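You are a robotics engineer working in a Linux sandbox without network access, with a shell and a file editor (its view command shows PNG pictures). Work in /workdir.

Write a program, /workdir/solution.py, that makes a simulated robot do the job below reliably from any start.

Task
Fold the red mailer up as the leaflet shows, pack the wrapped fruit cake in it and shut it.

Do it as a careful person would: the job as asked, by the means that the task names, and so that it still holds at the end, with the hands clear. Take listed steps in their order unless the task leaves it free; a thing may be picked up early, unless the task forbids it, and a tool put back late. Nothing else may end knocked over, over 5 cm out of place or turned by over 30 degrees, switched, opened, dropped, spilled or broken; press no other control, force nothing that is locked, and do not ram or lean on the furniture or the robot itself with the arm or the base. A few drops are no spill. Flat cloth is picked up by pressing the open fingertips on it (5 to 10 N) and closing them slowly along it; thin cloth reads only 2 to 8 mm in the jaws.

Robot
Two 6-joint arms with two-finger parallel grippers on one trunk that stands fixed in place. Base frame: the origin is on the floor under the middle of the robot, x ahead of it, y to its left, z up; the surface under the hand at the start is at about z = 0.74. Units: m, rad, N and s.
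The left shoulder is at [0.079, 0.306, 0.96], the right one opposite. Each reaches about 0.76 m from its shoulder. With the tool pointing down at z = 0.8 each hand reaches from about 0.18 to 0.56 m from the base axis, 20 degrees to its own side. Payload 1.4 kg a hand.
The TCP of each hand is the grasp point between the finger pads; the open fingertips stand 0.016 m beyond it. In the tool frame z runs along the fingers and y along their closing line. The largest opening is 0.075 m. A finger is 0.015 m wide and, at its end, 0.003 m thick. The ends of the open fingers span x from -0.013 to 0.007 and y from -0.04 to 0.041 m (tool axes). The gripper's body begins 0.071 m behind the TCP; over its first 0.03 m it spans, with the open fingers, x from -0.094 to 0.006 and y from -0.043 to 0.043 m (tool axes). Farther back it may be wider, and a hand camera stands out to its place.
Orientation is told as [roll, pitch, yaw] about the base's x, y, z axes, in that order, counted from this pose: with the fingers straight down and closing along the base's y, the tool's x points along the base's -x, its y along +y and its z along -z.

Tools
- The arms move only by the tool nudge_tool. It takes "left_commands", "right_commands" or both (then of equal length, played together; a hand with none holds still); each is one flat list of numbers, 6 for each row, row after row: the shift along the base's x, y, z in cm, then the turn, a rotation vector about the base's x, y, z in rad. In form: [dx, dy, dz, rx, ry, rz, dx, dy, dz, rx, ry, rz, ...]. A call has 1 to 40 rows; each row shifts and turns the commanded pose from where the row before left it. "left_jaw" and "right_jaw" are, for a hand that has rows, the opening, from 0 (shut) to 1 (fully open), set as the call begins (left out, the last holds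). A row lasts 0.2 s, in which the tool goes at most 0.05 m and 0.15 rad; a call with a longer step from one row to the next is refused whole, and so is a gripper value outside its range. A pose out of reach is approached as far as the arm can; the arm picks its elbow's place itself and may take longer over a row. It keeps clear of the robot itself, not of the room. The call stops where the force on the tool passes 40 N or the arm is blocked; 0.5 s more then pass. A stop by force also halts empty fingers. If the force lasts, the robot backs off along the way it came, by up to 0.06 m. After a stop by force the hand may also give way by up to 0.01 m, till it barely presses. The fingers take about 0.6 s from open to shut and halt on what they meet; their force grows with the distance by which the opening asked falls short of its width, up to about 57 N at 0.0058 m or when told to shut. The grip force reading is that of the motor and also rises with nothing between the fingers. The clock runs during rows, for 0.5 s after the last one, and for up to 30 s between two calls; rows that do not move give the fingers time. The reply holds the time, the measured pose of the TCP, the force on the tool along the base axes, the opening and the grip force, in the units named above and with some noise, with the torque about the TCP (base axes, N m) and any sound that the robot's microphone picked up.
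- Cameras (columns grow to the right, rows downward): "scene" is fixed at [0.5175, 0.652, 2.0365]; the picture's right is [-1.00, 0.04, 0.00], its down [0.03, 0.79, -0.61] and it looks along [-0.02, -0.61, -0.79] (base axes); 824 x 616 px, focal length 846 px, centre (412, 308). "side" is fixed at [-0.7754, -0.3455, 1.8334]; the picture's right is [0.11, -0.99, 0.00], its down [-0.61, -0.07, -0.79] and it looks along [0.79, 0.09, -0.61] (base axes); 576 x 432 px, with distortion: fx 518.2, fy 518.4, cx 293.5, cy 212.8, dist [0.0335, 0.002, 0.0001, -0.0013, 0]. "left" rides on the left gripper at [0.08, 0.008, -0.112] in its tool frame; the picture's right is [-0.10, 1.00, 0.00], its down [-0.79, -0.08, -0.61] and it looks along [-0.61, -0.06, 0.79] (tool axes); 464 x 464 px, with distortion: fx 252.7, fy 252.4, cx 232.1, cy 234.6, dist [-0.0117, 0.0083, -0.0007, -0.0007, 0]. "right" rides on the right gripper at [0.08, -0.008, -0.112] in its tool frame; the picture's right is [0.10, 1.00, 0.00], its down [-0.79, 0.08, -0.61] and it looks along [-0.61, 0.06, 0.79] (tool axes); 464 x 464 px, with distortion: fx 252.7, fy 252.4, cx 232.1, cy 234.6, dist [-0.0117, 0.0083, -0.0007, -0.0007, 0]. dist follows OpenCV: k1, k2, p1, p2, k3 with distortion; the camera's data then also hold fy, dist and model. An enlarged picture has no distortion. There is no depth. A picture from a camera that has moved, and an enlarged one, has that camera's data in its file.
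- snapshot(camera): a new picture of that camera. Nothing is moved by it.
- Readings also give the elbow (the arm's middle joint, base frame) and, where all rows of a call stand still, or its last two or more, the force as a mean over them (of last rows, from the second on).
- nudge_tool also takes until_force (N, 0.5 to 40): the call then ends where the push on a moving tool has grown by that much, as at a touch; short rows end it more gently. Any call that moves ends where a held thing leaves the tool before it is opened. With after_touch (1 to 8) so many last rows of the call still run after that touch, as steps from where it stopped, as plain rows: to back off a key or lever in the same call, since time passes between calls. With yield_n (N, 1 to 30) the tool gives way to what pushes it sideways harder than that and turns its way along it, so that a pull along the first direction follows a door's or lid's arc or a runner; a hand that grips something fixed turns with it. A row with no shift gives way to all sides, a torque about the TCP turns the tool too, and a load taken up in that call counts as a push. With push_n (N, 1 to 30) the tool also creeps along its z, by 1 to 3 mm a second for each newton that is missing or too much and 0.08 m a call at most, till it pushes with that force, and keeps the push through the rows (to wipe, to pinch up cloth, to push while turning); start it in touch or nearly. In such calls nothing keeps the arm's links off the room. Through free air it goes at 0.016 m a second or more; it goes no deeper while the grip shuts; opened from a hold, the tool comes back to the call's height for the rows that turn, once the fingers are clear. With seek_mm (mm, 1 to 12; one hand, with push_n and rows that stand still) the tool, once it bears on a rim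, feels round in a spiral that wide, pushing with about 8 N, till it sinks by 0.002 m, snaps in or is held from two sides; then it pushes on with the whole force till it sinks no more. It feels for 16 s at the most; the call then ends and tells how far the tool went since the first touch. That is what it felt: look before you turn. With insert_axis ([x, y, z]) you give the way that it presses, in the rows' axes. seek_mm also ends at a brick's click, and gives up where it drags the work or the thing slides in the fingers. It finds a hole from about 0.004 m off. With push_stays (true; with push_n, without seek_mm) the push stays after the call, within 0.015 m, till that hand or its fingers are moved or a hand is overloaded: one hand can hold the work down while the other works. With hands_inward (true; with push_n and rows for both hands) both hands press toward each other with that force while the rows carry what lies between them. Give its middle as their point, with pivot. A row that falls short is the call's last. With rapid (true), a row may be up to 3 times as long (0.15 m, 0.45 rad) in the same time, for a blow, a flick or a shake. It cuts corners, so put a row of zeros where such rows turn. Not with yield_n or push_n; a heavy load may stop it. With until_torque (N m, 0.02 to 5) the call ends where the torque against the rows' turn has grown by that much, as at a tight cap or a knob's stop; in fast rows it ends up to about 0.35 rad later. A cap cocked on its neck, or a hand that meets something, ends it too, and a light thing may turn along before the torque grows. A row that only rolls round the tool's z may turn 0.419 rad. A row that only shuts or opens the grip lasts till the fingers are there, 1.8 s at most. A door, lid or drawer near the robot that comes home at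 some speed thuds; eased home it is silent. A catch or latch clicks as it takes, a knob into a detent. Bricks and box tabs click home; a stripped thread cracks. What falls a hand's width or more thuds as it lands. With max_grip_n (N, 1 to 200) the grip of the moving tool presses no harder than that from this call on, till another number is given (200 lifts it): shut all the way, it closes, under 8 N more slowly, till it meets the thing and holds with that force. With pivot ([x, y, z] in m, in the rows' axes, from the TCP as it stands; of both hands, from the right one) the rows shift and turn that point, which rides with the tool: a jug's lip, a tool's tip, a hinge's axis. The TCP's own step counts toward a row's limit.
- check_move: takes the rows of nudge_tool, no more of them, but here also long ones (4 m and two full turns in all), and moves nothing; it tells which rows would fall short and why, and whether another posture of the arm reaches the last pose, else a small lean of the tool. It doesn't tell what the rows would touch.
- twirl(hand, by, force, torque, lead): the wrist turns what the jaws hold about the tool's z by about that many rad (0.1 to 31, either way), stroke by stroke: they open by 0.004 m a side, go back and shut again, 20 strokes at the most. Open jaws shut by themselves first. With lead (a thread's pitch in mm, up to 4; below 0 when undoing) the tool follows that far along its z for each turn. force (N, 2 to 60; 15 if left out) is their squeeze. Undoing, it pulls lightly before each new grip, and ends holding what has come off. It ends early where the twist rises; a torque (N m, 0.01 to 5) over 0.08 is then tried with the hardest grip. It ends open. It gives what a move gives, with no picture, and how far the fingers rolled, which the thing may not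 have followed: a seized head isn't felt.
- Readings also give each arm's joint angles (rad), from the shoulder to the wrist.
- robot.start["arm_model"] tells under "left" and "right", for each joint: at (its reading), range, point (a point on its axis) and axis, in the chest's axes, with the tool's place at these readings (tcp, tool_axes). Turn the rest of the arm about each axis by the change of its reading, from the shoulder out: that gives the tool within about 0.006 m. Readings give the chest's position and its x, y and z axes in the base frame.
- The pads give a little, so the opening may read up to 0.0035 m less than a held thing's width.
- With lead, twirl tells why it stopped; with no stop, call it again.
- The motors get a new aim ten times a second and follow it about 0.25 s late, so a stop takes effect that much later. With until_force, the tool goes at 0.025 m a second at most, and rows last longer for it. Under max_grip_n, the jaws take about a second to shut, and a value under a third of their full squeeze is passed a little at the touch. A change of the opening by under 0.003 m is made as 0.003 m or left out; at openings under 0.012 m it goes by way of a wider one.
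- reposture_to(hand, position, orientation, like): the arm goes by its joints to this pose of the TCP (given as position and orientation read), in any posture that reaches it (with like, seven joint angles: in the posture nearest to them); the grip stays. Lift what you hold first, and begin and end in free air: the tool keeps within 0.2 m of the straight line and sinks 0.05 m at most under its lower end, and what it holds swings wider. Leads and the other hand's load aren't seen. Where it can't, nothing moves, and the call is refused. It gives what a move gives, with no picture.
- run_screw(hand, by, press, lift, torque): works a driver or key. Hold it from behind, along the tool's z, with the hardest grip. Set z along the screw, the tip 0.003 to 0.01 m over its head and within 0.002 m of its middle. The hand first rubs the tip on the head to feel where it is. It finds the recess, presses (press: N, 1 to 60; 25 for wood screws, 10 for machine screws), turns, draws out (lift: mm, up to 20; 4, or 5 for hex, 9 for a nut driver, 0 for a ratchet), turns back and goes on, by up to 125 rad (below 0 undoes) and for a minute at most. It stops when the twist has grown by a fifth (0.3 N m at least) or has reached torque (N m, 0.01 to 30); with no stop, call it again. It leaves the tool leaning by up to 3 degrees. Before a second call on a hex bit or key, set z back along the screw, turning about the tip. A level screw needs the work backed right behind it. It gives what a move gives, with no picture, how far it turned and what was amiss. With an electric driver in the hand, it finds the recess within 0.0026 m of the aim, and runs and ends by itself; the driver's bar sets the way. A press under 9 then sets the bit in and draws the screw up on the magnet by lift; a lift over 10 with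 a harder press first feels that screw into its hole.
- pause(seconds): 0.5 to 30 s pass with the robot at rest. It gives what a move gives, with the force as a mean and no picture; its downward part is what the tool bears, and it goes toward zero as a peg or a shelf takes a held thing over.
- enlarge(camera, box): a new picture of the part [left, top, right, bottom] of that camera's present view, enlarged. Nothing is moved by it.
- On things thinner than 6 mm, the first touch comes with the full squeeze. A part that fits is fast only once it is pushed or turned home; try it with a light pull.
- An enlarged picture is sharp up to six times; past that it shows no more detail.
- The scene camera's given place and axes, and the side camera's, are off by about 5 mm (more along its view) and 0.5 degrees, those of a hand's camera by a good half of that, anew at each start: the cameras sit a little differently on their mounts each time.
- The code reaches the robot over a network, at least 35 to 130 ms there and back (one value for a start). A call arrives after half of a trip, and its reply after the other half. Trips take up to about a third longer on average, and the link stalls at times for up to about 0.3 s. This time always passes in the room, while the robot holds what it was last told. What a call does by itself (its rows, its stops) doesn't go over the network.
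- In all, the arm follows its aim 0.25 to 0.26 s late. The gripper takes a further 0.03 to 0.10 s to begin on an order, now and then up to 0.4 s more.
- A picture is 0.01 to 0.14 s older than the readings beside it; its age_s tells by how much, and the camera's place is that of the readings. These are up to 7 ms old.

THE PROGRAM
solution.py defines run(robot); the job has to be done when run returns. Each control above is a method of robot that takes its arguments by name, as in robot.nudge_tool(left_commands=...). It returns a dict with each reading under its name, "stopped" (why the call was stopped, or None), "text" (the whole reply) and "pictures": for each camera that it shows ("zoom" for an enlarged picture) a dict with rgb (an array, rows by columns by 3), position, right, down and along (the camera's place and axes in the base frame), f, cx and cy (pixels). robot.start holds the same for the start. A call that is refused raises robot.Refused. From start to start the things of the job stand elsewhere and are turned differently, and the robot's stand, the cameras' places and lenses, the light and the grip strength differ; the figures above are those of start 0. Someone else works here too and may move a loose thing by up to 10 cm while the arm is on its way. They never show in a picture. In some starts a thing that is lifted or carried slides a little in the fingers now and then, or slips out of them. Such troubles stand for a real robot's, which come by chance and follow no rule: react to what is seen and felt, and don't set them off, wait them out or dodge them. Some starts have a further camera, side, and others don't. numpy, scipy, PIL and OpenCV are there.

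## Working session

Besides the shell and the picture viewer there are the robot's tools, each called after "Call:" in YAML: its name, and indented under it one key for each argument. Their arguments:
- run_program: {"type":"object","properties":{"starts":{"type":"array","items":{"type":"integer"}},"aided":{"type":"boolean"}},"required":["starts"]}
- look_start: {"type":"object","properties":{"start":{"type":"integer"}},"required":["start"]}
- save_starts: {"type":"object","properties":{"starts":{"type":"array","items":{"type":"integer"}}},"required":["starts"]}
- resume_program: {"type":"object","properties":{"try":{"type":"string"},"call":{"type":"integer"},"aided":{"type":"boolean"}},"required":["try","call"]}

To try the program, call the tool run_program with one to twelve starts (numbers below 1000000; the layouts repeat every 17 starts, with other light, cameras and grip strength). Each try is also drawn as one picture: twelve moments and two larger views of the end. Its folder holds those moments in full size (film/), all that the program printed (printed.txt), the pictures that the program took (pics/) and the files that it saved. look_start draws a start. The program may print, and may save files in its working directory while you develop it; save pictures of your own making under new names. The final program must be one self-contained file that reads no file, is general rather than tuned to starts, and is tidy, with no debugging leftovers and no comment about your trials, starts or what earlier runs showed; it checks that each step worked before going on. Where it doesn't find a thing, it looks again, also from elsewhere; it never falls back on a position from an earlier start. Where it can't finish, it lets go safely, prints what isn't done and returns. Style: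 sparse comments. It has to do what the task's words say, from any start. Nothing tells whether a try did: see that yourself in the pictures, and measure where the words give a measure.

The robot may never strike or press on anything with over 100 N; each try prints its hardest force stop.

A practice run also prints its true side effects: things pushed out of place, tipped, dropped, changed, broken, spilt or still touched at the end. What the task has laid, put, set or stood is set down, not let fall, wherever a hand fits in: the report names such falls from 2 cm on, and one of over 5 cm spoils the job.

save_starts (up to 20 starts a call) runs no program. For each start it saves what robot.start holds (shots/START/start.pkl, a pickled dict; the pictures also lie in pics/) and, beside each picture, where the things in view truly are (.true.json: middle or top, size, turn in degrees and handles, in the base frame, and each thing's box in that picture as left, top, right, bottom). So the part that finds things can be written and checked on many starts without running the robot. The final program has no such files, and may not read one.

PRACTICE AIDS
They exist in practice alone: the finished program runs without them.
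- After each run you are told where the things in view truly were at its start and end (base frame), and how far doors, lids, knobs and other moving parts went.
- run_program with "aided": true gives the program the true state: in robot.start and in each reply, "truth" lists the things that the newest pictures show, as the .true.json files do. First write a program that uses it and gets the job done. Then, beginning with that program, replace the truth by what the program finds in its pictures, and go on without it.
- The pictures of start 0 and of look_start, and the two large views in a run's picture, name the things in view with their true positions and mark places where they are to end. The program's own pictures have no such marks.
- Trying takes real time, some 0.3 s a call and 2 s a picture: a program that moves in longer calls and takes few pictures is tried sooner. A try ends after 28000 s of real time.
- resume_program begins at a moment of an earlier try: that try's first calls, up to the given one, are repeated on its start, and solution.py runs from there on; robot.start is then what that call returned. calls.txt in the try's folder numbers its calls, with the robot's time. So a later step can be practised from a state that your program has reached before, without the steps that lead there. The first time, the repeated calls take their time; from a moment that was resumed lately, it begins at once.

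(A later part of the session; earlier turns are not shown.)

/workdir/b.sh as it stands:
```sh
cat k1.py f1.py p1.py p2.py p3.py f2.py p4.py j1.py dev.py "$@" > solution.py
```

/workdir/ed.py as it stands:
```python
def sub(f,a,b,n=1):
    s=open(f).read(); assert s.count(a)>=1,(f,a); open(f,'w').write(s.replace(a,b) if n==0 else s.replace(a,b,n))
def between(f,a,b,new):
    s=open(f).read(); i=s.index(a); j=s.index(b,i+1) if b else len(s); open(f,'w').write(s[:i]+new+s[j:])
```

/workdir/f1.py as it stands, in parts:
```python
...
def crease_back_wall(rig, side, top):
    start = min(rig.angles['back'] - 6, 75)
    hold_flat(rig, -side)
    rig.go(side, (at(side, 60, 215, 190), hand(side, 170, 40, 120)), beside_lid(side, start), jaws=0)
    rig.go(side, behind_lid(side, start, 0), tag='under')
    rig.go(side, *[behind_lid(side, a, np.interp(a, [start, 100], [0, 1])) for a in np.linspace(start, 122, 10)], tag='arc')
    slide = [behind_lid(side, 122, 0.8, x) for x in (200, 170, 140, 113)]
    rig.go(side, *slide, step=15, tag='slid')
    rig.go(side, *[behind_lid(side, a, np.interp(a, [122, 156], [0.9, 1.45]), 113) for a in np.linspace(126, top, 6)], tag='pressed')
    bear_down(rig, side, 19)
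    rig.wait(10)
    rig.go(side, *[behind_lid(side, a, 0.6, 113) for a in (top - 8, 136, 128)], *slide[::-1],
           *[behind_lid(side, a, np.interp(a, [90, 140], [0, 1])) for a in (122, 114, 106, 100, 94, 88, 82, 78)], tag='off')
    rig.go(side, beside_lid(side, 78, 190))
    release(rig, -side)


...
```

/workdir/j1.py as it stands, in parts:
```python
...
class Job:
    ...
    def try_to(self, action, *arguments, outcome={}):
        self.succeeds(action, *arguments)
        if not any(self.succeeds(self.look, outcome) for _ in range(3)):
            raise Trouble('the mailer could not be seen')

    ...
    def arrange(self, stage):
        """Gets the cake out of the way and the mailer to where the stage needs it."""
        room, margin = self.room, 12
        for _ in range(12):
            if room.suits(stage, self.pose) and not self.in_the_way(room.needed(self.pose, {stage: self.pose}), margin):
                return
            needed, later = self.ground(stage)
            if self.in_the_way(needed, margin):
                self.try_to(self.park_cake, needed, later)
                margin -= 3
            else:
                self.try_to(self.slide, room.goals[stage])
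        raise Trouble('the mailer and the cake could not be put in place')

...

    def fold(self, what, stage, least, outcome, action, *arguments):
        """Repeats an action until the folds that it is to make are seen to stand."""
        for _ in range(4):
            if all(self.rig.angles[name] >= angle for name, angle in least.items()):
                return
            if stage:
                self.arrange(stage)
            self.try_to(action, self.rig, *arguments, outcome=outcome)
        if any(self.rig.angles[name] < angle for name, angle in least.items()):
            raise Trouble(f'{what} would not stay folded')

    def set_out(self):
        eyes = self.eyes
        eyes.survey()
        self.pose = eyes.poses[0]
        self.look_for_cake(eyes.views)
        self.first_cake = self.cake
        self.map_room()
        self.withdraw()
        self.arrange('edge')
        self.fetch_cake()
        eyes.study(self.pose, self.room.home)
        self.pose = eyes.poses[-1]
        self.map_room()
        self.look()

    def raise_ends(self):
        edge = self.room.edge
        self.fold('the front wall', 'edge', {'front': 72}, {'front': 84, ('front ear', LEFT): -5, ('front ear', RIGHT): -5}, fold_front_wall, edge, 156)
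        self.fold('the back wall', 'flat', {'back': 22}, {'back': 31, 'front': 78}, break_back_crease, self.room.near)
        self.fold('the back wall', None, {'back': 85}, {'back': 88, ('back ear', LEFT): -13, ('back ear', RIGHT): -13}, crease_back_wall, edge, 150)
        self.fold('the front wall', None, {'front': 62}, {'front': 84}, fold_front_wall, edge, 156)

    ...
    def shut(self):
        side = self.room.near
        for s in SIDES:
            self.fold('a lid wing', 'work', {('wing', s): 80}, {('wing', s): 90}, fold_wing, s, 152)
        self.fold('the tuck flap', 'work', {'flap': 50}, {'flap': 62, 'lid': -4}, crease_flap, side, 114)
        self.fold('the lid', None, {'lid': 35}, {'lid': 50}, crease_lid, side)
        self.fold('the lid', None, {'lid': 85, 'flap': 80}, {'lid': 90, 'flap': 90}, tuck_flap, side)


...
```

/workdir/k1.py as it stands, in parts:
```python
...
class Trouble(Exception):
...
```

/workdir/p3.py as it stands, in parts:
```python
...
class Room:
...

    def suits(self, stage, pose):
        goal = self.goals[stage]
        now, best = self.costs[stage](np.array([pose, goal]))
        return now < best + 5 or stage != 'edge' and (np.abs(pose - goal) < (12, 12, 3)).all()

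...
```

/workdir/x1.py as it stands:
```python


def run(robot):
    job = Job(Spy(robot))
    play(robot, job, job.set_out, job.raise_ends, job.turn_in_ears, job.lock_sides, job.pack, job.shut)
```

Call:
resume_program:
  try: "090_start53"
  call: 377
  aided: true

```text
start 53: the program ran to its end; ended at 935 s after 121 calls; force stops 0; side effects: none; picture: runs/091_start53/film.png
truly, at the start (base frame, m): red mailer middle [0.37, -0.065, 0.741], turned -117.0 degrees; wrapped fruit cake middle [0.632, 0.167, 0.759], turned 20.0 degrees; red mailer inside top [0.374, -0.066, 0.743], turned -117.0 degrees; red mailer right outer wall middle [0.306, -0.189, 0.741], turned to 0.0 degrees (shut 90.0, open 0.0); red mailer right back ear middle [0.391, -0.224, 0.741], turned to 0.0 degrees (shut 90.0, open 0.0); red mailer right wall top middle [0.29, -0.22, 0.741], turned to 0.0 degrees (shut 90.0, open 0.0); red mailer right inner wall middle [0.275, -0.251, 0.741], turned to 0.0 degrees (shut 90.0, open 0.0); red mailer right front ear middle [0.228, -0.14, 0.741], turned to -0.0 degrees (shut 90.0, open 0.0); red mailer back wall middle [0.453, -0.107, 0.741], turned to -0.0 degrees (shut 90.0, open 0.0); red mailer right lid wing middle [0.48, -0.257, 0.741], turned to 0.0 degrees (shut 90.0, open 0.0); red mailer front wall middle [0.288, -0.022, 0.741], turned to 0.0 degrees (shut 90.0, open 0.0); red mailer lid middle [0.534, -0.149, 0.741], turned to -0.0 degrees (shut 90.0, open 0.0); red mailer left back ear middle [0.513, 0.011, 0.741], turned to 0.0 degrees (shut 90.0, open 0.0); red mailer tuck flap middle [0.612, -0.189, 0.741], turned to -0.0 degrees (shut 90.0, open 0.0); red mailer left outer wall middle [0.435,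 0.06, 0.741], turned to 0.0 degrees (shut 90.0, open 0.0); red mailer left lid wing middle [0.59, -0.043, 0.741], turned to 0.0 degrees (shut 90.0, open 0.0)
truly, at the end (base frame, m): red mailer middle [0.408, 0.057, 0.741], turned -87.0 degrees; wrapped fruit cake middle [0.648, 0.26, 0.759], turned -4.0 degrees; red mailer inside top [0.412, 0.057, 0.743], turned -87.0 degrees; red mailer left lid wing middle [0.462, 0.18, 0.865], turned to -0.6 degrees (shut 90.0, open 0.0); red mailer right lid wing middle [0.473, -0.06, 0.865], turned to -0.5 degrees (shut 90.0, open 0.0); red mailer tuck flap middle [0.464, 0.06, 0.952], turned to 1.4 degrees (shut 90.0, open 0.0); red mailer left wall top middle [0.403, 0.162, 0.804], turned to 90.7 degrees (shut 90.0, open 0.0); red mailer right wall top middle [0.413, -0.048, 0.805], turned to 89.4 degrees (shut 90.0, open 0.0); red mailer lid middle [0.467, 0.06, 0.864], turned to 0.8 degrees (shut 90.0, open 0.0); red mailer left outer wall middle [0.403, 0.166, 0.773], turned to 89.6 degrees (shut 90.0, open 0.0); red mailer right outer wall middle [0.414, -0.051, 0.773], turned to 89.6 degrees (shut 90.0, open 0.0); red mailer left inner wall middle [0.403, 0.158, 0.773], turned to 88.7 degrees (shut 90.0, open 0.0); red mailer right inner wall middle [0.413, -0.044, 0.774], turned to 89.9 degrees (shut 90.0, open 0.0); red mailer left back ear middle [0.437, 0.164, 0.771], turned to 89.6 degrees (shut 90.0, open 0.0); red mailer right back ear middle [0.447, -0.046, 0.771], turned to 89.6 degrees (shut 90.0, open 0.0); red mailer left front ear middle [0.369, 0.16, 0.772], turned to 89.5 degrees (shut 90.0, open 0.0)
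truly, parts that move: red mailer right outer wall turns from 90 (shut) to 0 (open) degrees: 0 at the start, -0.3 to 90.4 on the way, 89.6 at the end; red mailer right back ear turns from 90 (shut) to 0 (open) degrees: 0 at the start, -35.2 to 149.7 on the way, 89.6 at the end; red mailer right wall top turns from 90 (shut) to 0 (open) degrees: 0 at the start, -0.5 to 99 on the way, 89.4 at the end; red mailer right inner wall turns from 90 (shut) to 0 (open) degrees: 0 at the start, 0 to 112.2 on the way, 89.9 at the end; red mailer right front ear turns from 90 (shut) to 0 (open) degrees: -0 at the start, -8.1 to 157.7 on the way, 89.7 at the end; red mailer back wall turns from 90 (shut) to 0 (open) degrees: -0 at the start, -0 to 149.8 on the way, 90.7 at the end; red mailer right lid wing turns from 90 (shut) to 0 (open) degrees: 0 at the start, -0.5 to 0.6 on the way, -0.5 at the end; red mailer front wall turns from 90 (shut) to 0 (open) degrees: 0 at the start, 0 to 138.7 on the way, 89.8 at the end
 -1] w25.7 #434
   touch l[-8 103 67] e[0 0 2] F[0 0 4] w0.0 #437
   press l[-11 103 63] e[-3 0 -2] F[-1 0 24] w0.0 Li=88 Lr=91 #438
   pressed l[-44 150 172] e[1 0 2] F[0 -2 0] w0.0 #439
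   let go r[-61 -99 92] e[0 -2 0] F[1 0 -1] w28.1 #442
look #455 bad 0.001 [406 47 2] err [1.3 -0.0 -0.2] fr=92(89) ba=89(88) Lfe=90(90) Lbe=89(90) Lo=92(90) Lr=82(91) Li=98(88) Ro=28(33) Rr=5(0) Ri=6(0) #455
   cake [649 245 -5][-0.8 -1.6 0.2] #455
> roll_side -1 #455 t862 #455
   upright l[-62 65 23] e[0 3 -2] F[0 -2 11] w2.0 box[1 0 0]/1 #459
   behind r[154 -57 184] e[1 -2 0] F[-2 0 0] w0.0 #460
   squared r[56 -55 199] e[5 0 0] F[2 0 0] w0.0 ba=91 fr=91 li=7 #461
   off r[4 -230 192] e[4 0 2] F[2 0 1] w0.0 li=2 #463
   outside r[-6 -260 23] e[2 -1 1] F[-1 0 0] w48.4 #464
   roll r[-7 -96 52] e[1 -3 1] F[0 0 4] w48.4 Ro=88 Rr=98 Ri=15 Rfe=91 #465
   close r[-6 -89 38] e[2 0 3] F[0 -1 3] w44.5 Ri=30 #466
   close r[-4 -93 25] e[4 -1 3] F[-1 -2 3] w36.3 Ro=90 Rbe=90 Ri=46 #467
   close r[-5 -95 20] e[3 1 3] F[0 -1 1] w28.9 Rr=93 Ri=65 #468
   eased l[-62 63 25] e[0 1 0] F[-1 0 -1] w2.0 Rr=95 Ri=63 #469
   squeeze r[-4 -103 20] e[4 1 1] F[1 1 2] w8.6 box[1 3 0]/0 Rr=68 Ri=112 Rfe=90 #470
      grip 56  90.1 67.9 112.2 tab [32.0 -102.1 3.1] #470
   open r[-5 -103 20] e[3 2 0] F[1 1 0] w14.4 box[0 1 0]/0 Rr=72 Ri=102 #471
      grip 0  89.5 71.5 102.4 tab [32.0 -95.1 3.2] #471
   again r[-6 -104 21] e[2 1 1] F[0 -1 0] w9.0 Rr=69 Ri=111 #472
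      grip 22  90.0 68.8 111.2 tab [32.0 -102.0 3.0] #472
   slide r[-6 -105 17] e[2 0 6] F[-4 -2 20] w9.0 Rr=75 Ri=106 #473
      grip 22  90.1 74.6 105.6 tab [32.0 -102.0 2.4] #473
   open r[-8 -105 20] e[0 0 0] F[1 1 0] w14.0 Ri=104 #474
      grip 0  89.7 75.4 103.7 tab [32.0 -100.7 2.3] #474
   again r[-8 -104 20] e[0 1 0] F[0 0 0] w9.4 Rr=77 #475
      grip 8  89.9 77.3 103.0 tab [32.0 -102.0 2.1] #475
   slide r[-8 -104 13] e[0 1 2] F[-1 -1 10] w9.4 Rr=80 Ri=100 <heard: click, click> #476
      grip 8  89.9 80.4 100.0 tab [32.0 -102.0 1.7] #476
   up r[-8 -104 86] e[0 1 1] F[1 0 0] w26.1 #477
   touch r[-8 -103 67] e[0 0 2] F[-1 0 3] w0.0 #480
   press r[-12 -104 61] e[-4 -1 -4] F[-1 -1 22] w0.0 Rr=90 Ri=90 #481
   pressed r[-44 -151 169] e[1 -1 -1] F[2 0 1] w0.0 #482
   let go l[-61 97 91] e[0 0 -1] F[0 0 -1] w28.1 #485
look #498 bad 0.000 [407 49 2] err [1.8 0.9 -0.3] fr=92(90) ba=91(91) Lr=82(91) Li=98(89) Rfe=90(90) Rbe=90(90) Ro=93(90) Rr=83(89) Ri=98(90) #498
   cake [651 246 -3][1.9 0.2 1.9] #498
DONE #498
memory 288 #498
```

Call:
resume_program:
  try: "090_start58"
  call: 266
  aided: true

```text
start 58: the program ran to its end; ended at 515 s after 28 calls; force stops 0; side effects: none; picture: runs/092_start58/film.png
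truly, at the start (base frame, m): red mailer middle [0.331, -0.106, 0.741], turned -167.0 degrees; wrapped fruit cake middle [0.541, 0.062, 0.759], turned 173.0 degrees; red mailer inside top [0.332, -0.109, 0.743], turned -167.0 degrees; red mailer back wall middle [0.352, -0.196, 0.741], turned to -0.0 degrees (shut 90.0, open 0.0); red mailer lid middle [0.372, -0.285, 0.741], turned to -0.0 degrees (shut 90.0, open 0.0); red mailer right back ear middle [0.222, -0.224, 0.741], turned to 0.0 degrees (shut 90.0, open 0.0); red mailer right lid wing middle [0.255, -0.313, 0.741], turned to 0.0 degrees (shut 90.0, open 0.0); red mailer right outer wall middle [0.194, -0.137, 0.741], turned to 0.0 degrees (shut 90.0, open 0.0); red mailer tuck flap middle [0.392, -0.371, 0.741], turned to -0.0 degrees (shut 90.0, open 0.0); red mailer left lid wing middle [0.49, -0.259, 0.741], turned to 0.0 degrees (shut 90.0, open 0.0); red mailer left back ear middle [0.48, -0.165, 0.741], turned to 0.0 degrees (shut 90.0, open 0.0); red mailer right wall top middle [0.16, -0.145, 0.741], turned to 0.0 degrees (shut 90.0, open 0.0); red mailer right inner wall middle [0.127, -0.152, 0.741], turned to 0.0 degrees (shut 90.0, open 0.0); red mailer front wall middle [0.31, -0.015, 0.741], turned to 0.0 degrees (shut 90.0, open 0.0); red mailer left outer wall middle [0.467, -0.074, 0.741], turned to 0.0 degrees (shut 90.0, open 0.0); red mailer right front ear middle [0.181, -0.046, 0.741], turned to -0.0 degrees (shut 90.0, open 0.0)
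truly, at the end (base frame, m): red mailer middle [0.397, -0.036, 0.741], turned -90.0 degrees; wrapped fruit cake middle [0.671, -0.25, 0.759], turned -175.0 degrees; red mailer inside top [0.401, -0.036, 0.743], turned -90.0 degrees; red mailer left lid wing middle [0.456, 0.085, 0.865], turned to 1.2 degrees (shut 90.0, open 0.0); red mailer right lid wing middle [0.457, -0.156, 0.865], turned to 0.0 degrees (shut 90.0, open 0.0); red mailer tuck flap middle [0.455, -0.036, 0.952], turned to 0.4 degrees (shut 90.0, open 0.0); red mailer lid middle [0.457, -0.036, 0.864], turned to 1.5 degrees (shut 90.0, open 0.0); red mailer left back ear middle [0.467, 0.095, 0.772], turned to -19.1 degrees (shut 90.0, open 0.0); red mailer right back ear middle [0.468, -0.167, 0.772], turned to -19.2 degrees (shut 90.0, open 0.0); red mailer right front ear middle [0.328, -0.168, 0.771], turned to -0.7 degrees (shut 90.0, open 0.0); red mailer left front ear middle [0.328, 0.096, 0.771], turned to 0.0 degrees (shut 90.0, open 0.0); red mailer right wall top middle [0.397, -0.211, 0.742], turned to -0.5 degrees (shut 90.0, open 0.0); red mailer right inner wall middle [0.397, -0.245, 0.742], turned to 0.6 degrees (shut 90.0, open 0.0); red mailer left wall top middle [0.397, 0.139, 0.742], turned to -0.0 degrees (shut 90.0, open 0.0); red mailer left inner wall middle [0.397, 0.173, 0.742], turned to 0.0 degrees (shut 90.0, open 0.0); red mailer right outer wall middle [0.397, -0.176, 0.742], turned to 0.0 degrees (shut 90.0, open 0.0)
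truly, parts that move: red mailer back wall turns from 90 (shut) to 0 (open) degrees: -0 at the start, -0.3 to 151 on the way, 89.9 at the end; red mailer lid turns from 90 (shut) to 0 (open) degrees: -0 at the start, -0 to 7.4 on the way, 1.5 at the end; red mailer right back ear turns from 90 (shut) to 0 (open) degrees: 0 at the start, -40.1 to 0.4 on the way, -19.2 at the end; red mailer right lid wing turns from 90 (shut) to 0 (open) degrees: 0 at the start, 0 to 0.3 on the way, 0 at the end; red mailer right outer wall turns from 90 (shut) to 0 (open) degrees: 0 at the start, -0.1 to 2.1 on the way, 0 at the end; red mailer tuck flap turns from 90 (shut) to 0 (open) degrees: -0 at the start, -0 to 0.4 on the way, 0.4 at the end; red mailer left lid wing turns from 90 (shut) to 0 (open) degrees: 0 at the start, 0 to 1.3 on the way, 1.2 at the end; red mailer left back ear turns from 90 (shut) to 0 (open) degrees: 0 at the start, -40.1 to 0.8 on the way, -19.1 at the end
> crease_back_wall 1 150 #266 t450 #266
   touch r[0 -206 2] e[0 -1 2] F[0 0 4] w0.0 box[-2 0 -1]/0 cake[269 -213 -175]/0 #269
   press r[-1 -206 -1] e[-1 -1 -1] F[1 0 24] w0.0 #270
   under l[275 60 61] e[2 5 2] F[-2 4 1] w0.0 box[-2 -1 -1]/4 ba=27 #272
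   arc l[-38 54 139] e[1 -1 0] F[2 -1 1] w0.0 box[-2 0 -1]/0 ba=122 li=7 #273
   slid l[27 54 49] e[-11 -1 2] F[-1 1 4] w0.0 ba=129 li=1 #274
   pressed l[15 54 37] e[-4 -1 6] F[1 -1 19] w0.0 ba=142 Rbe=-8 Lbe=-8 #275
   borne l[13 54 35] e[-6 -1 4] F[0 -1 16] w0.0 ba=144 Rbe=-16 Lbe=-16 #276
   borne l[13 55 34] e[-6 0 2] F[0 0 16] w0.0 ba=146 Rbe=-22 Lbe=-22 #277
   off l[118 56 197] e[0 1 2] F[-3 0 1] w0.0 box[-6 0 0]/0 ba=90 Rbe=-19 Lbe=-19 #279
look #294 bad 0.001 [397 -30 1] err [3.1 0.0 0.6] ba=90(90) Lbe=-19(-19) Lo=-5(0) Rbe=-19(-19) Ro=-6(0) #294
   cake [669 -239 6][0.7 4.4 1.1] #294
DONE #294
memory 216 #294
```

Call:
resume_program:
  try: "090_start99"
  call: 459
  aided: true

```text
start 99: the program ran to its end; ended at 1231 s after 177 calls; force stops 0; side effects: none; picture: runs/093_start99/film.png
truly, at the start (base frame, m): red mailer middle [0.388, -0.013, 0.741], turned -112.0 degrees; wrapped fruit cake middle [0.745, 0.204, 0.759], turned -23.0 degrees; red mailer inside top [0.391, -0.015, 0.743], turned -112.0 degrees; red mailer right front ear middle [0.253, -0.101, 0.741], turned to -0.0 degrees (shut 90.0, open 0.0); red mailer right outer wall middle [0.334, -0.143, 0.741], turned to 0.0 degrees (shut 90.0, open 0.0); red mailer left front ear middle [0.353, 0.144, 0.741], turned to -0.0 degrees (shut 90.0, open 0.0); red mailer right wall top middle [0.321, -0.175, 0.741], turned to 0.0 degrees (shut 90.0, open 0.0); red mailer front wall middle [0.302, 0.022, 0.741], turned to 0.0 degrees (shut 90.0, open 0.0); red mailer right inner wall middle [0.308, -0.207, 0.741], turned to 0.0 degrees (shut 90.0, open 0.0); red mailer right back ear middle [0.422, -0.17, 0.741], turned to 0.0 degrees (shut 90.0, open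 0.0); red mailer left outer wall middle [0.441, 0.116, 0.741], turned to 0.0 degrees (shut 90.0, open 0.0); red mailer left wall top middle [0.454, 0.149, 0.741], turned to 0.0 degrees (shut 90.0, open 0.0); red mailer left inner wall middle [0.467, 0.18, 0.741], turned to 0.0 degrees (shut 90.0, open 0.0); red mailer back wall middle [0.474, -0.048, 0.741], turned to -0.0 degrees (shut 90.0, open 0.0); red mailer right lid wing middle [0.513, -0.195, 0.741], turned to 0.0 degrees (shut 90.0, open 0.0); red mailer left back ear middle [0.523, 0.075, 0.741], turned to 0.0 degrees (shut 90.0, open 0.0)
truly, at the end (base frame, m): red mailer middle [0.456, 0.049, 0.741], turned -89.0 degrees; wrapped fruit cake middle [0.458, 0.051, 0.762], turned -88.0 degrees; red mailer inside top [0.46, 0.049, 0.743], turned -89.0 degrees; red mailer right wall top middle [0.458, -0.057, 0.804], turned to 94.9 degrees (shut 90.0, open 0.0); red mailer left wall top middle [0.453, 0.154, 0.805], turned to 88.1 degrees (shut 90.0, open 0.0); red mailer right lid wing middle [0.459, -0.048, 0.779], turned to 91.0 degrees (shut 90.0, open 0.0); red mailer right outer wall middle [0.458, -0.06, 0.773], turned to 89.6 degrees (shut 90.0, open 0.0); red mailer right inner wall middle [0.458, -0.053, 0.773], turned to 84.5 degrees (shut 90.0, open 0.0); red mailer right back ear middle [0.492, -0.056, 0.771], turned to 89.6 degrees (shut 90.0, open 0.0); red mailer left outer wall middle [0.453, 0.157, 0.773], turned to 89.6 degrees (shut 90.0, open 0.0); red mailer left lid wing middle [0.454, 0.146, 0.779], turned to 89.1 degrees (shut 90.0, open 0.0); red mailer left inner wall middle [0.453, 0.15, 0.774], turned to 91.3 degrees (shut 90.0, open 0.0); red mailer left back ear middle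 [0.487, 0.155, 0.771], turned to 89.6 degrees (shut 90.0, open 0.0); red mailer left front ear middle [0.419, 0.153, 0.772], turned to 89.5 degrees (shut 90.0, open 0.0); red mailer lid middle [0.456, 0.049, 0.802], turned to 91.5 degrees (shut 90.0, open 0.0); red mailer back wall middle [0.517, 0.05, 0.773], turned to 90.7 degrees (shut 90.0, open 0.0)
truly, parts that move: red mailer right front ear turns from 90 (shut) to 0 (open) degrees: -0 at the start, -4.6 to 153.1 on the way, 89.5 at the end; red mailer right outer wall turns from 90 (shut) to 0 (open) degrees: 0 at the start, -0.3 to 90.4 on the way, 89.6 at the end; red mailer left front ear turns from 90 (shut) to 0 (open) degrees: -0 at the start, -4.6 to 149 on the way, 89.5 at the end; red mailer right wall top turns from 90 (shut) to 0 (open) degrees: 0 at the start, -0.6 to 99.1 on the way, 94.9 at the end; red mailer front wall turns from 90 (shut) to 0 (open) degrees: 0 at the start, 0 to 136.9 on the way, 89.7 at the end; red mailer right inner wall turns from 90 (shut) to 0 (open) degrees: 0 at the start, 0 to 102.6 on the way, 84.5 at the end; red mailer right back ear turns from 90 (shut) to 0 (open) degrees: 0 at the start, -29.4 to 156.9 on the way, 89.6 at the end; red mailer left outer wall turns from 90 (shut) to 0 (open) degrees: 0 at the start, -0.1 to 90.4 on the way, 89.6 at the end
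  touch r[0 -100 65] e[0 3 -1] F[0 -1 0] w0.0 #556
   press r[-2 -103 57] e[-2 0 -9] F[1 0 22] w0.0 #557
   over flap l[46 69 247] e[2 0 -1] F[-2 0 -1] w64.5 #558
   creased l[110 58 167] e[3 3 1] F[-4 3 2] w2.2 cake[2 2 -89]/0 ba=85 li=-30 fl=113 #561
   relaxed l[40 57 196] e[0 2 0] F[0 -1 0] w2.2 ba=91 li=-2 fl=61 #563
   let go l[-3 70 223] e[2 -2 1] F[1 -1 0] w50.0 #565
look #579 bad 0.001 [439 64 3] err [2.0 0.1 -0.1] li=-1(-2) fl=61(61) Lr=82(88) Li=98(91) Rr=84(95) Ri=97(85) #579
> crease_lid 1 #579 t1117 #579
   touch r[-1 -102 65] e[-1 1 -1] F[-1 -1 1] w0.0 #582
   press r[-3 -106 58] e[-3 -3 -8] F[1 0 22] w0.0 #583
   behind l[87 -17 166] e[-1 -2 3] F[1 1 1] w0.0 box[-2 -2 0]/0 #584
   lid l[-36 -18 82] e[3 -3 3] F[0 0 4] w0.0 Rw=103 li=80 #585
   eased l[8 -16 152] e[0 -1 0] F[-1 0 0] w0.0 cake[1 0 -89]/0 Rw=94 li=51 #587
look #602 bad 0.001 [439 62 3] err [1.7 -0.3 -0.2] li=46(46) Lo=95(90) Lr=82(88) Li=98(91) Rr=84(95) Ri=97(84) #602
> tuck_flap 1 #602 t1165 #602
   touch r[0 -101 66] e[0 2 1] F[-1 0 1] w0.0 Rw=92 li=47 #605
   press r[-4 -105 57] e[-4 -2 -9] F[1 1 22] w0.0 #606
   on flap l[-56 -14 144] e[0 1 0] F[-2 0 -1] w0.0 #608
   (60, 70) l[-69 -14 109] e[0 1 0] F[0 0 2] w0.0 r[-4 -104 57] e[-4 -1 -9] F[0 2 22] w0.0 li=59 fl=70 #609
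   (64, 80) l[-69 -13 94] e[0 2 -1] F[-1 0 2] w0.0 r[-5 -103 56] e[-5 0 -9] F[1 2 21] w0.0 Rw=94 li=64 fl=78 #610
   (61, 90) l[-62 -11 96] e[1 4 -2] F[-4 1 1] w0.0 r[-6 -103 56] e[-6 0 -10] F[3 1 20] w0.0 fl=86 #611
   (57, 100) l[-54 -11 102] e[2 4 -2] F[-4 1 1] w0.0 r[-5 -103 56] e[-5 0 -9] F[2 1 19] w0.0 ba=89 li=60 fl=96 #612
   (57, 108) l[-49 -11 100] e[4 4 -1] F[-4 0 2] w0.0 r[-5 -103 56] e[-5 0 -9] F[2 1 20] w0.0 fl=105 #613
   (64, 108) l[-51 -12 88] e[4 3 1] F[-3 0 2] w0.0 r[-7 -103 55] e[-7 0 -10] F[2 2 20] w0.0 li=66 fl=108 #614
   (72, 105) l[-53 -12 72] e[6 3 1] F[-4 1 2] w0.0 r[-6 -102 55] e[-6 1 -10] F[3 2 20] w0.0 li=70 #615
   eased l[-75 -16 77] e[1 -1 0] F[1 -1 -1] w0.0 r[-3 -104 56] e[-3 -1 -9] F[0 1 19] w0.0 fl=102 #616
   off l[-74 2 133] e[1 2 -2] F[0 -1 -1] w0.0 #617
   down l[-42 -2 75] e[3 -2 1] F[-1 2 4] w0.0 Rw=111 li=86 fl=94 #618
   shut l[-52 3 63] e[-4 3 -6] F[0 0 3] w0.0 box[1 -10 -1]/0 cake[3 -8 -90]/0 ba=91 Rw=91 li=92 fl=88 #620
   eased l[-48 -1 85] e[0 -1 -2] F[1 1 0] w0.0 #622
   up l[-69 59 159] e[1 -1 -1] F[1 -1 0] w0.0 #623
look #636 bad 0.000 [441 52 2] err [1.0 -0.4 -0.0] li=91(92) fl=90(88) Lr=82(88) Li=98(91) Rr=84(95) Ri=97(84) #636
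DONE #636
memory 296 #636
```

```bash
cd /workdir; grep -v "grip " runs/091_start53/log.txt | head -48 | cut -c1-200; head -40 runs/093_start99/log.txt | cut -c1-200
```

```text
> roll_side 1 #377 t731
   upright r[-62 -63 23] e[0 -1 -2] F[-1 -1 9] w2.0 box[0 -1 1]/0 cake[254 191 -6]/0 fr=89
   behind l[177 56 173] e[1 1 0] F[-1 -1 0] w0.0
   squared l[53 56 199] e[3 1 0] F[1 0 0] w0.0 box[0 -1 1]/2 ba=92 fr=91 li=6
   off l[1 230 190] e[1 0 0] F[2 1 0] w0.0 box[0 -1 1]/0 ba=90 fr=89 li=2
   outside l[-7 258 24] e[1 0 2] F[1 0 2] w48.0
   roll l[-6 95 53] e[2 2 2] F[0 0 4] w48.0 Lbe=89 Lo=87 Lfe=89 Li=19 Lr=94
   close l[-4 88 39] e[4 0 4] F[0 1 3] w44.1 Li=30 Lr=98
   close l[-3 91 25] e[5 -1 3] F[0 -1 3] w37.1 Lo=90 Li=46
   close l[-3 94 19] e[5 -2 2] F[-1 0 2] w30.4 Li=56
   eased r[-62 -61 25] e[0 1 0] F[1 1 0] w2.0 Li=58
   no squeeze l[-4 98 21] e[4 -6 2] F[0 -1 1] w21.5 Li=76 Lr=89
   up l[-9 104 84] e[-1 -1 -1] F[0 0 0] w25.7 box[0 4 1]/2 Lo=65 Li=40 Lr=60
   touch l[-7 101 68] e[1 -2 2] F[-1 0 3] w0.0 box[2 -1 1]/0 ba=86 Lbe=85 Lo=50 Lfe=88 Li=47 Lr=70
   press l[-9 101 64] e[-1 -2 -2] F[-2 -1 24] w0.0 Lbe=88 Li=52 Lr=66
   pressed l[-45 151 169] e[0 1 -1] F[0 -1 -1] w0.0 Li=40 Lr=57
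   let go r[-60 -97 91] e[2 0 -1] F[0 0 -1] w28.1 fr=80
look #415 bad 0.001 [403 48 1] err [1.4 0.4 -0.4] fr=82(80) ba=87(86) Lfe=91(88) Lbe=94(87) Lo=51(50) Lr=53(57) Li=39(40)
   cake [649 244 -4][-0.6 -1.8 1.1]
> roll_side 1 #415 t794
   upright r[-61 -63 25] e[1 -1 -1] F[-2 1 13] w2.0 box[2 0 0]/0 fr=89
   behind l[154 56 186] e[1 1 2] F[2 0 1] w0.0
   squared l[53 55 199] e[2 0 0] F[1 0 1] w0.0 box[2 0 0]/3 ba=91 fr=92 li=6 fl=3 Lw=-1
   off l[-1 229 191] e[-1 -1 1] F[2 -1 0] w0.0 box[2 0 0]/0 fr=90 li=2
   outside l[-9 172 79] e[-1 1 1] F[-1 0 1] w48.0
   roll l[-8 83 47] e[0 -3 2] F[-1 4 1] w48.0 Lbe=90 Lo=90 Lfe=90 Li=47 Lr=71
   close l[-7 89 38] e[1 1 3] F[0 1 2] w44.1 Lo=88 Li=53 Lr=80
   close l[-6 92 25] e[2 0 3] F[0 0 1] w37.4 Li=58 Lr=89
   close l[-7 95 19] e[1 -1 2] F[0 -1 2] w29.6 Li=68
   eased r[-60 -61 27] e[1 1 1] F[1 1 1] w2.0 Li=70
   squeeze l[-7 103 20] e[1 -1 1] F[1 -1 3] w8.6 ba=88 Lo=90 Li=103 Lr=77
   open l[-8 105 20] e[0 0 0] F[-1 0 0] w14.4 Li=100 Lr=80
    <heard: click, click>
   again l[-7 104 21] e[1 -1 1] F[0 -1 0] w9.0 <heard: click, click>
   slide l[-9 105 16] e[-1 0 5] F[-7 1 29] w9.0
   up l[-8 105 84] e[0 0 -1] F[-1 0 -1] w25.7
   touch l[-8 103 67] e[0 0 2] F[0 0 4] w0.0
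   press l[-11 103 63] e[-3 0 -2] F[-1 0 24] w0.0 Li=88 Lr=91
   pressed l[-44 150 172] e[1 0 2] F[0 -2 0] w0.0
   let go r[-61 -99 92] e[0 -2 0] F[1 0 -1] w28.1
look #455 bad 0.001 [406 47 2] err [1.3 -0.0 -0.2] fr=92(89) ba=89(88) Lfe=90(90) Lbe=89(90) Lo=92(90) Lr=82(91) Li=98(88) Ro=28(33) Rr=5(0) Ri=6(0)
   cake [649 245 -5][-0.8 -1.6 0.2]
> roll_side -1 #455 t862
   upright l[-62 65 23] e[0 3 -2] F[0 -2 11] w2.0 box[1 0 0]/1
   behind r[154 -57 184] e[1 -2 0] F[-2 0 0] w0.0
   squared r[56 -55 199] e[5 0 0] F[2 0 0] w0.0 ba=91 fr=91 li=7
   off r[4 -230 192] e[4 0 2] F[2 0 1] w0.0 li=2
   outside r[-6 -260 23] e[2 -1 1] F[-1 0 0] w48.4
> pack_cake #459 t881
   cake [674 277 -2][3.4 -2.2 -0.4]
   over l[-14 -1 113] e[0 -1 -1] F[0 -1 -4] w55.0 box[-2 0 1]/0 cake[-15 1 -90]/15
   in l[-4 0 51] e[-1 0 1] F[-2 0 -3] w55.0 cake[-4 1 -90]/15
   down l[0 1 30] e[0 1 0] F[0 0 -1] w55.0 cake[-1 3 -89]/15
   out l[-18 0 135] e[-2 0 -5] F[0 0 -2] w64.0 box[-4 0 1]/0 cake[0 3 -89]/0 fr=89
look #483 bad 0.012 [437 38 -22] err [1.7 -1.6 -0.9] Lr=82(88) Li=98(91) Rr=83(94) Ri=97(85)
   cake None
   cake [443 37 69][2.4 -3.7 -0.0]
> slide #483 t925
   carried l[-89 27 25] e[4 0 -1] F[2 0 0] w2.2 box[-16 18 25]/0 cake[-13 22 -64]/0
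   made up l[-92 28 25] e[5 0 -1] F[3 0 0] w2.2 box[-18 19 25]/0 cake[-16 22 -64]/0
   let go l[-102 40 99] e[-1 -1 0] F[1 0 -1] w28.3
look #505 bad 0.017 [429 63 3] err [1.6 0.3 -0.3] Lr=82(88) Li=98(91) Rr=83(94) Ri=97(85)
> fold_wing 1 152 #505 t960
   holding r[-62 -45 24] e[-1 0 -1] F[1 0 14] w2.5 box[2 1 0]/0 cake[5 3 -89]/0 fr=91
   at wing l[80 137 121] e[2 -2 1] F[-1 1 0] w0.0
   wing l[46 62 124] e[4 0 1] F[-3 3 0] w0.0 li=-3 Lw=148
   off l[-17 189 150] e[3 -1 0] F[1 1 0] w0.0 li=-2 Lw=88
   let go r[-55 -79 94] e[3 -2 0] F[0 0 -1] w28.5
look #529 bad 0.017 [433 65 3] err [1.9 0.7 -0.1] Lr=82(88) Li=98(91) Lw=89(88) Rr=83(94) Ri=97(86)
> fold_wing -1 152 #529 t1012
   holding l[-61 45 22] e[-1 0 -4] F[-2 0 5] w2.5 box[3 -1 0]/0 cake[5 1 -89]/0
   at wing r[82 -138 119] e[1 1 0] F[0 0 1] w0.0 Rw=2
   wing r[49 -63 123] e[3 -1 0] F[-4 -2 1] w0.0 Rw=153 li=-3 fl=0
   off r[-18 -188 149] e[2 2 -1] F[2 0 -1] w0.0 Rw=91 li=-2
   let go l[-57 76 91] e[-2 -1 -2] F[0 -1 -2] w28.5
look #553 bad 0.001 [439 64 3] err [1.5 0.1 0.1] Lr=82(88) Li=98(91) Rr=84(94) Ri=97(86) Rw=86(91)
> crease_flap 1 114 #553 t1064
   touch r[0 -100 65] e[0 3 -1] F[0 -1 0] w0.0
   press r[-2 -103 57] e[-2 0 -9] F[1 0 22] w0.0
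   over flap l[46 69 247] e[2 0 -1] F[-2 0 -1] w64.5
   creased l[110 58 167] e[3 3 1] F[-4 3 2] w2.2 cake[2 2 -89]/0 ba=85 li=-30 fl=113
   relaxed l[40 57 196] e[0 2 0] F[0 -1 0] w2.2 ba=91 li=-2 fl=61
   let go l[-3 70 223] e[2 -2 1] F[1 -1 0] w50.0
look #579 bad 0.001 [439 64 3] err [2.0 0.1 -0.1] li=-1(-2) fl=61(61) Lr=82(88) Li=98(91) Rr=84(95) Ri=97(85)
> crease_lid 1 #579 t1117
   touch r[-1 -102 65] e[-1 1 -1] F[-1 -1 1] w0.0
   press r[-3 -106 58] e[-3 -3 -8] F[1 0 22] w0.0
   behind l[87 -17 166] e[-1 -2 3] F[1 1 1] w0.0 box[-2 -2 0]/0
```

```bash
cd /workdir; sed -i 's/bear_down(rig, side, 19)/bear_down(rig, side, 16)/' f1.py; ls v | head -50; ls runs | head -100 | tr '\n' ' '; ls runs/00[1-4]*/pics | head -40
```

```text
all0.png
all1.png
all2.png
cal2.pkl
hands.png
leaf.png
m.png
m2.png
rect.png
scenes.png
020_start2 021_start2 022_start2 023_start2 024_start2 025_start2 026_start2 027_start2 028_start2 029_start2 030_start2 031_start2 032_start2 033_start2 034_start2 035_start2 036_start2 037_start2 038_start2 039_start2 040_start2 041_start2 042_start2 043_start2 044_start2 045_start2 046_start2 047_start2 048_start2 049_start2 050_start2 051_start2 052_start2 053_start2 054_start2 055_start2 056_start2 057_start2 058_start2 059_start2 060_start2 061_start2 062_start2 063_start2 064_start2 065_start13 065_start2 065_start5 066_start10 066_start14 067_start2 068_start2 069_start2 070_start2 071_start2 072_start2 073_start2 074_start11 074_start14 074_start5 075_start14 076_start0 076_start11 076_start12 076_start4 076_start5 076_start7 077_start0 077_start1 077_start11 077_start12 077_start13 077_start3 077_start4 077_start7 077_start8 077_start9 078_start0 078_start11 078_start12 078_start13 078_start4 078_start7 079_start1 079_start10 079_start3 079_start6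 079_start8 079_start9 080_start15 080_start16 080_start18 080_start20 080_start24 080_start28 081_start103 081_start120 081_start35 081_start52 081_start69 ls: cannot access 'runs/00[1-4]*/pics': No such file or directory
```

View /workdir/v/leaf.png

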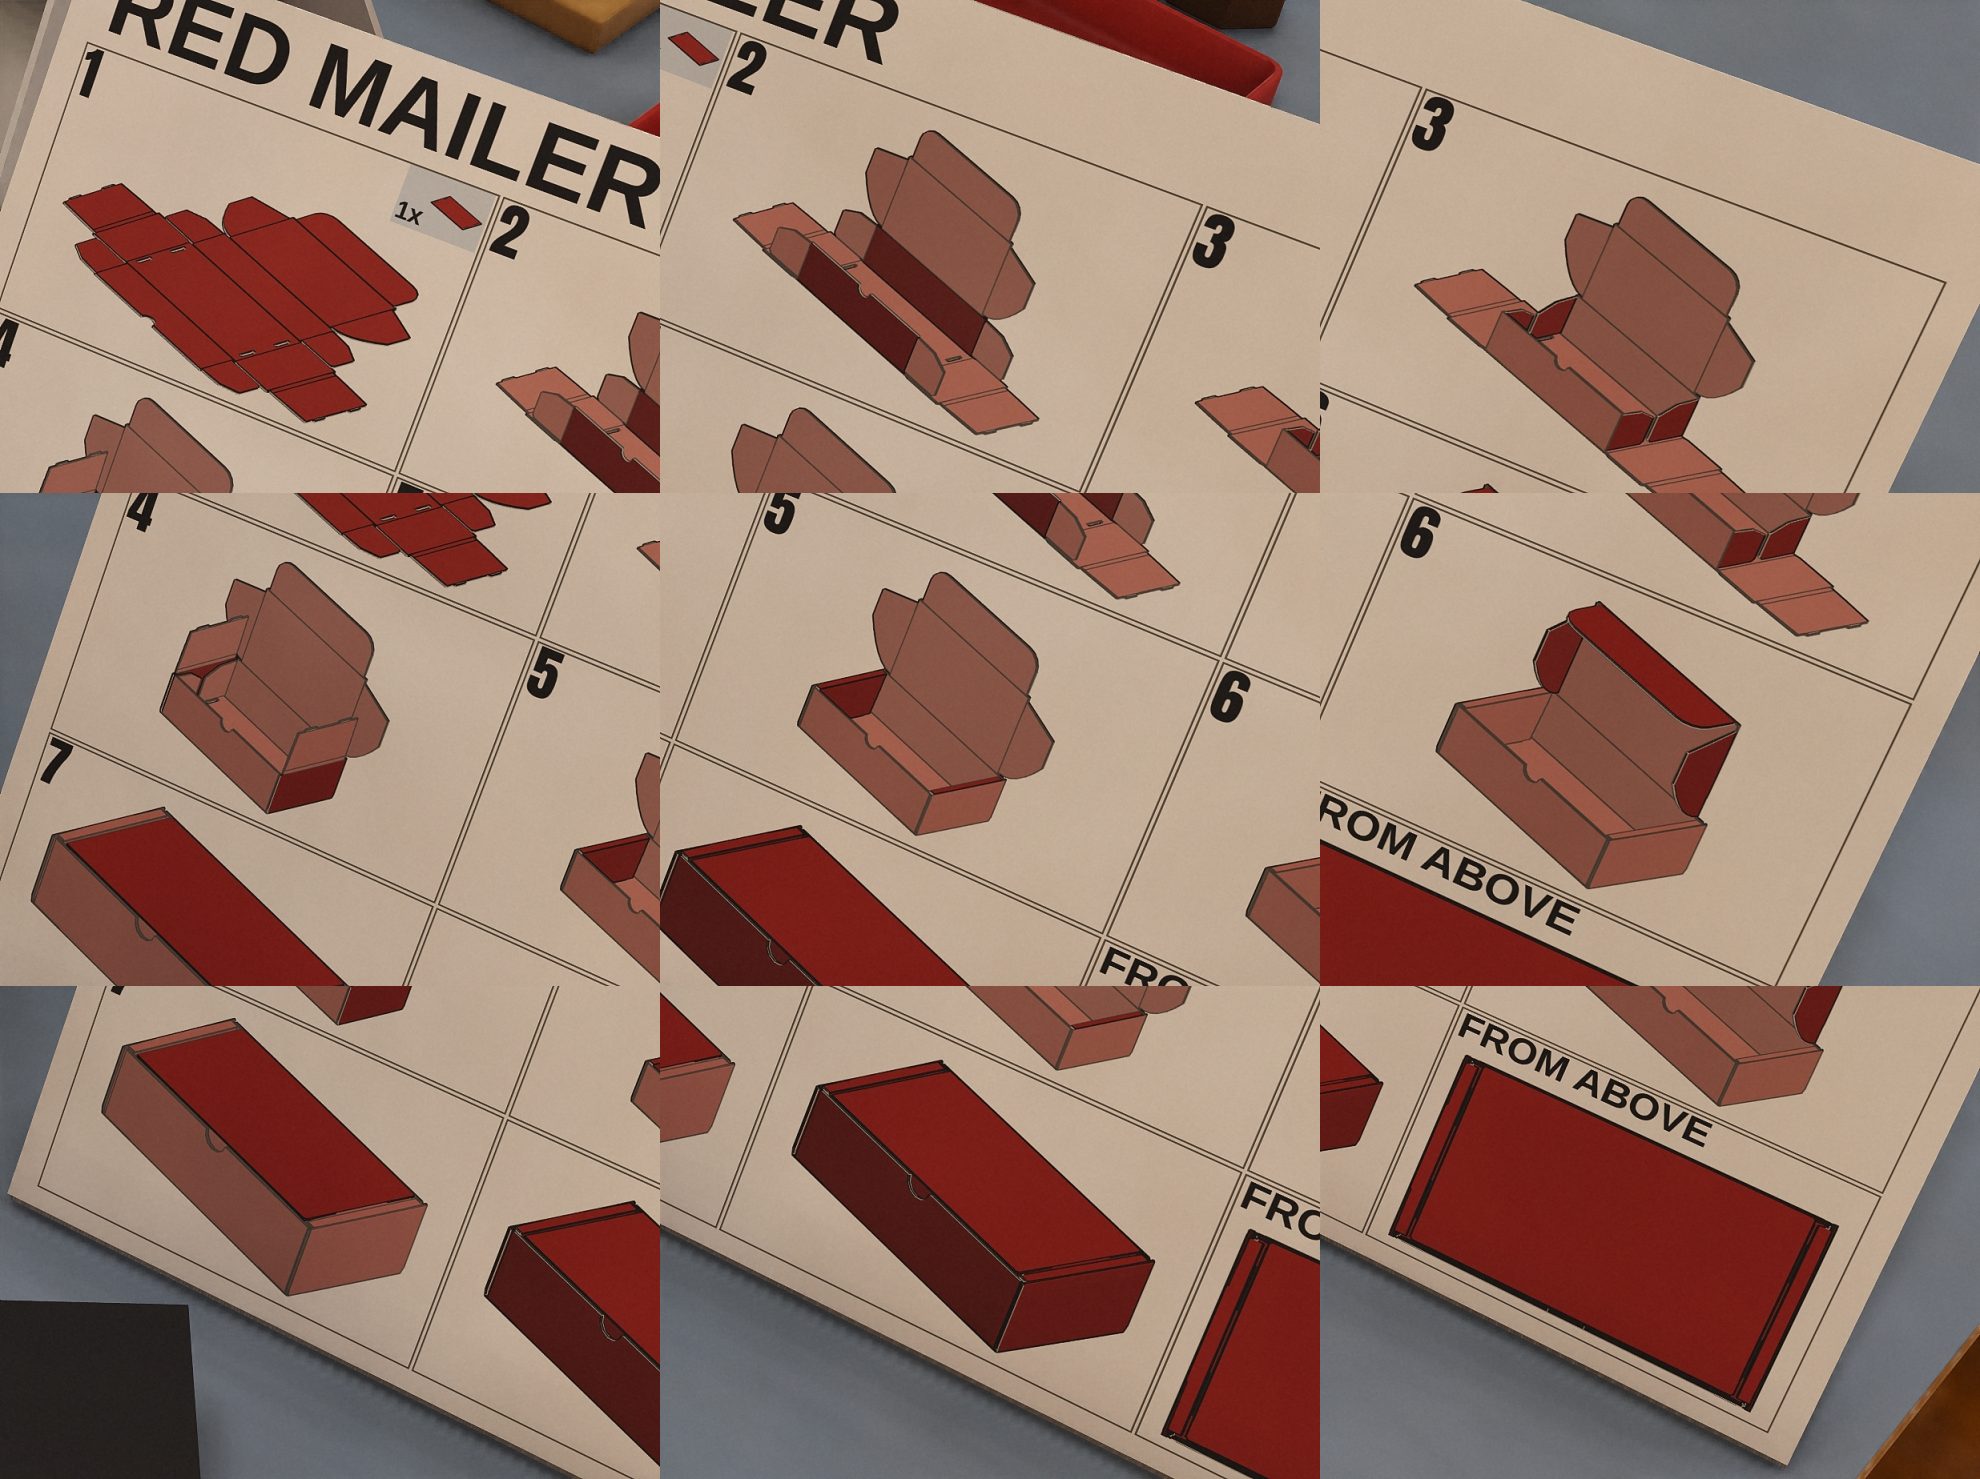

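View /workdir/runs/090_start80/film.png

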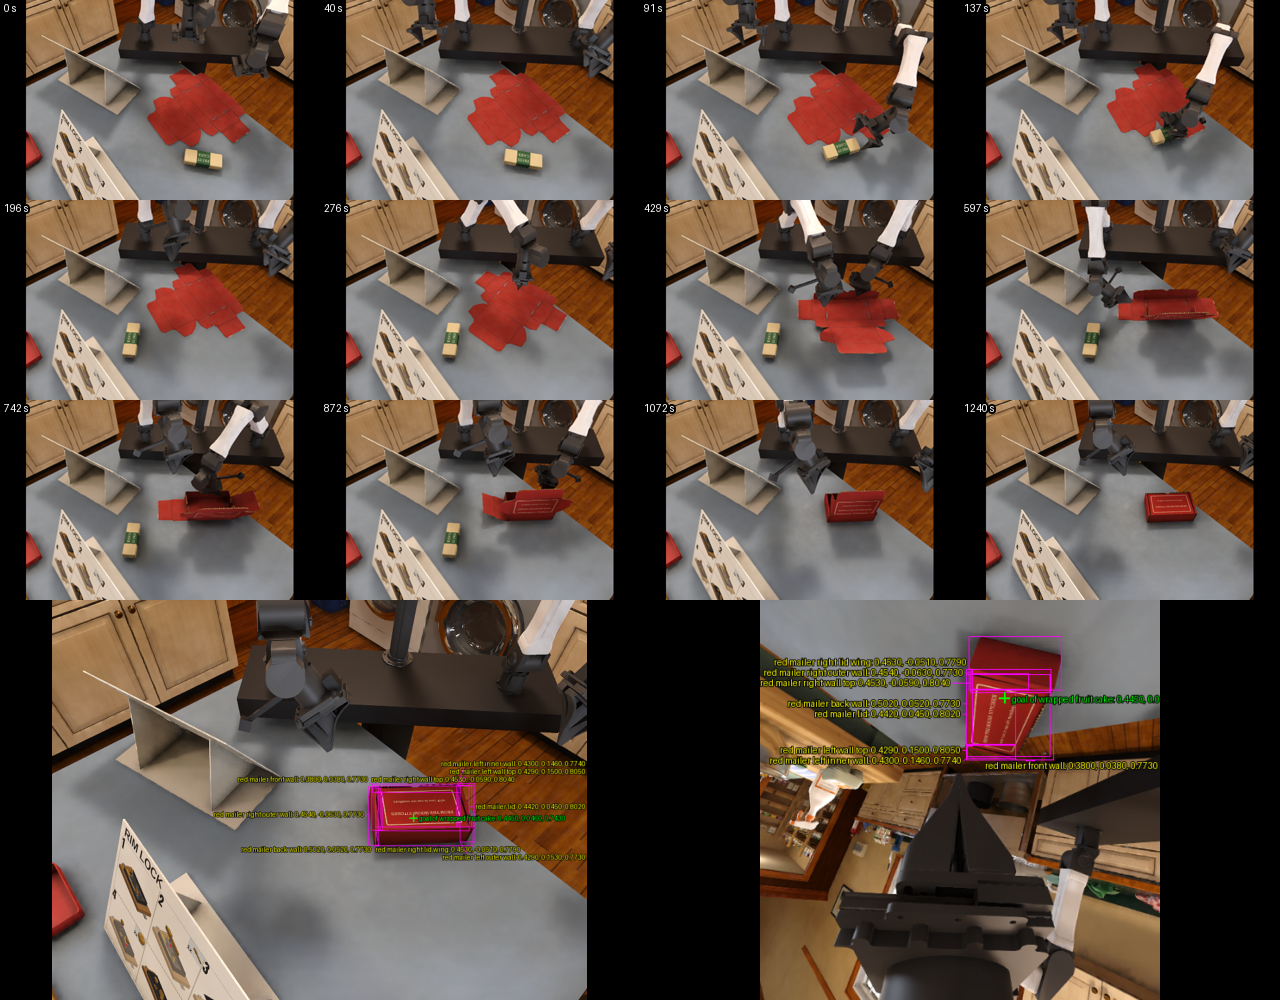

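```bash
cd /workdir; cat > e.py <<'E'
from ed import *
between('j1.py','    def fold(self','    def set_out','''    def fold(self, what, stage, least, outcome, action, *arguments, spare=0):
        """Repeats an action until its folds are seen to stand; after the last try they may lack the spare degrees."""
        def lack():
            return max(angle - self.rig.angles[name] for name, angle in least.items())

        for _ in range(4):
            if lack() <= 0:
                return
            if stage:
                self.arrange(stage)
            self.try_to(action, self.rig, *arguments, outcome=outcome)
        if lack() > spare:
            raise Trouble(f'{what} would not stay folded')

''')
sub('j1.py',"crease_back_wall, edge, 150)","crease_back_wall, edge, 150, spare=10)")
sub('j1.py',"fold_wing, s, 152)","fold_wing, s, 152, spare=10)")
sub('j1.py',"""        for _ in range(12):
            if room.suits(stage, self.pose) and""","""        for attempt in range(12):
            if room.suits(stage, self.pose, max(5, 2 * attempt - 3)) and""")
sub('p3.py',"def suits(self, stage, pose):","def suits(self, stage, pose, spare):")
sub('p3.py',"now < best + 5 or","now < best + spare or")
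E
python3 e.py; python3 dry.py 7 14 | cut -c1-300; sh b.sh x1.py
```

```text
7: cake [656. 166. 167.] box [360.   6. -42.] box [371.  51. -28.] box [392. -24.   0.] box [398. -33.  -4.] LAY 1 depth [232. 165.  60.  45. 180.] cake [656. 166. 167.] DONE calls 452 t 1045
14: box [371.   6. -28.] draws [-53.  -2.  31.] cake [666. 214. -23.] cake [664. 262.  -4.] box [425.  66.  -6.] cake [680. 174. -11.] box [434.  51. -26.] LAY 1 depth [213. 146.  84.  45. 112.] cake [680. 174. -11.] box [425.  66.  -6.] DONE calls 487 t 1109
```

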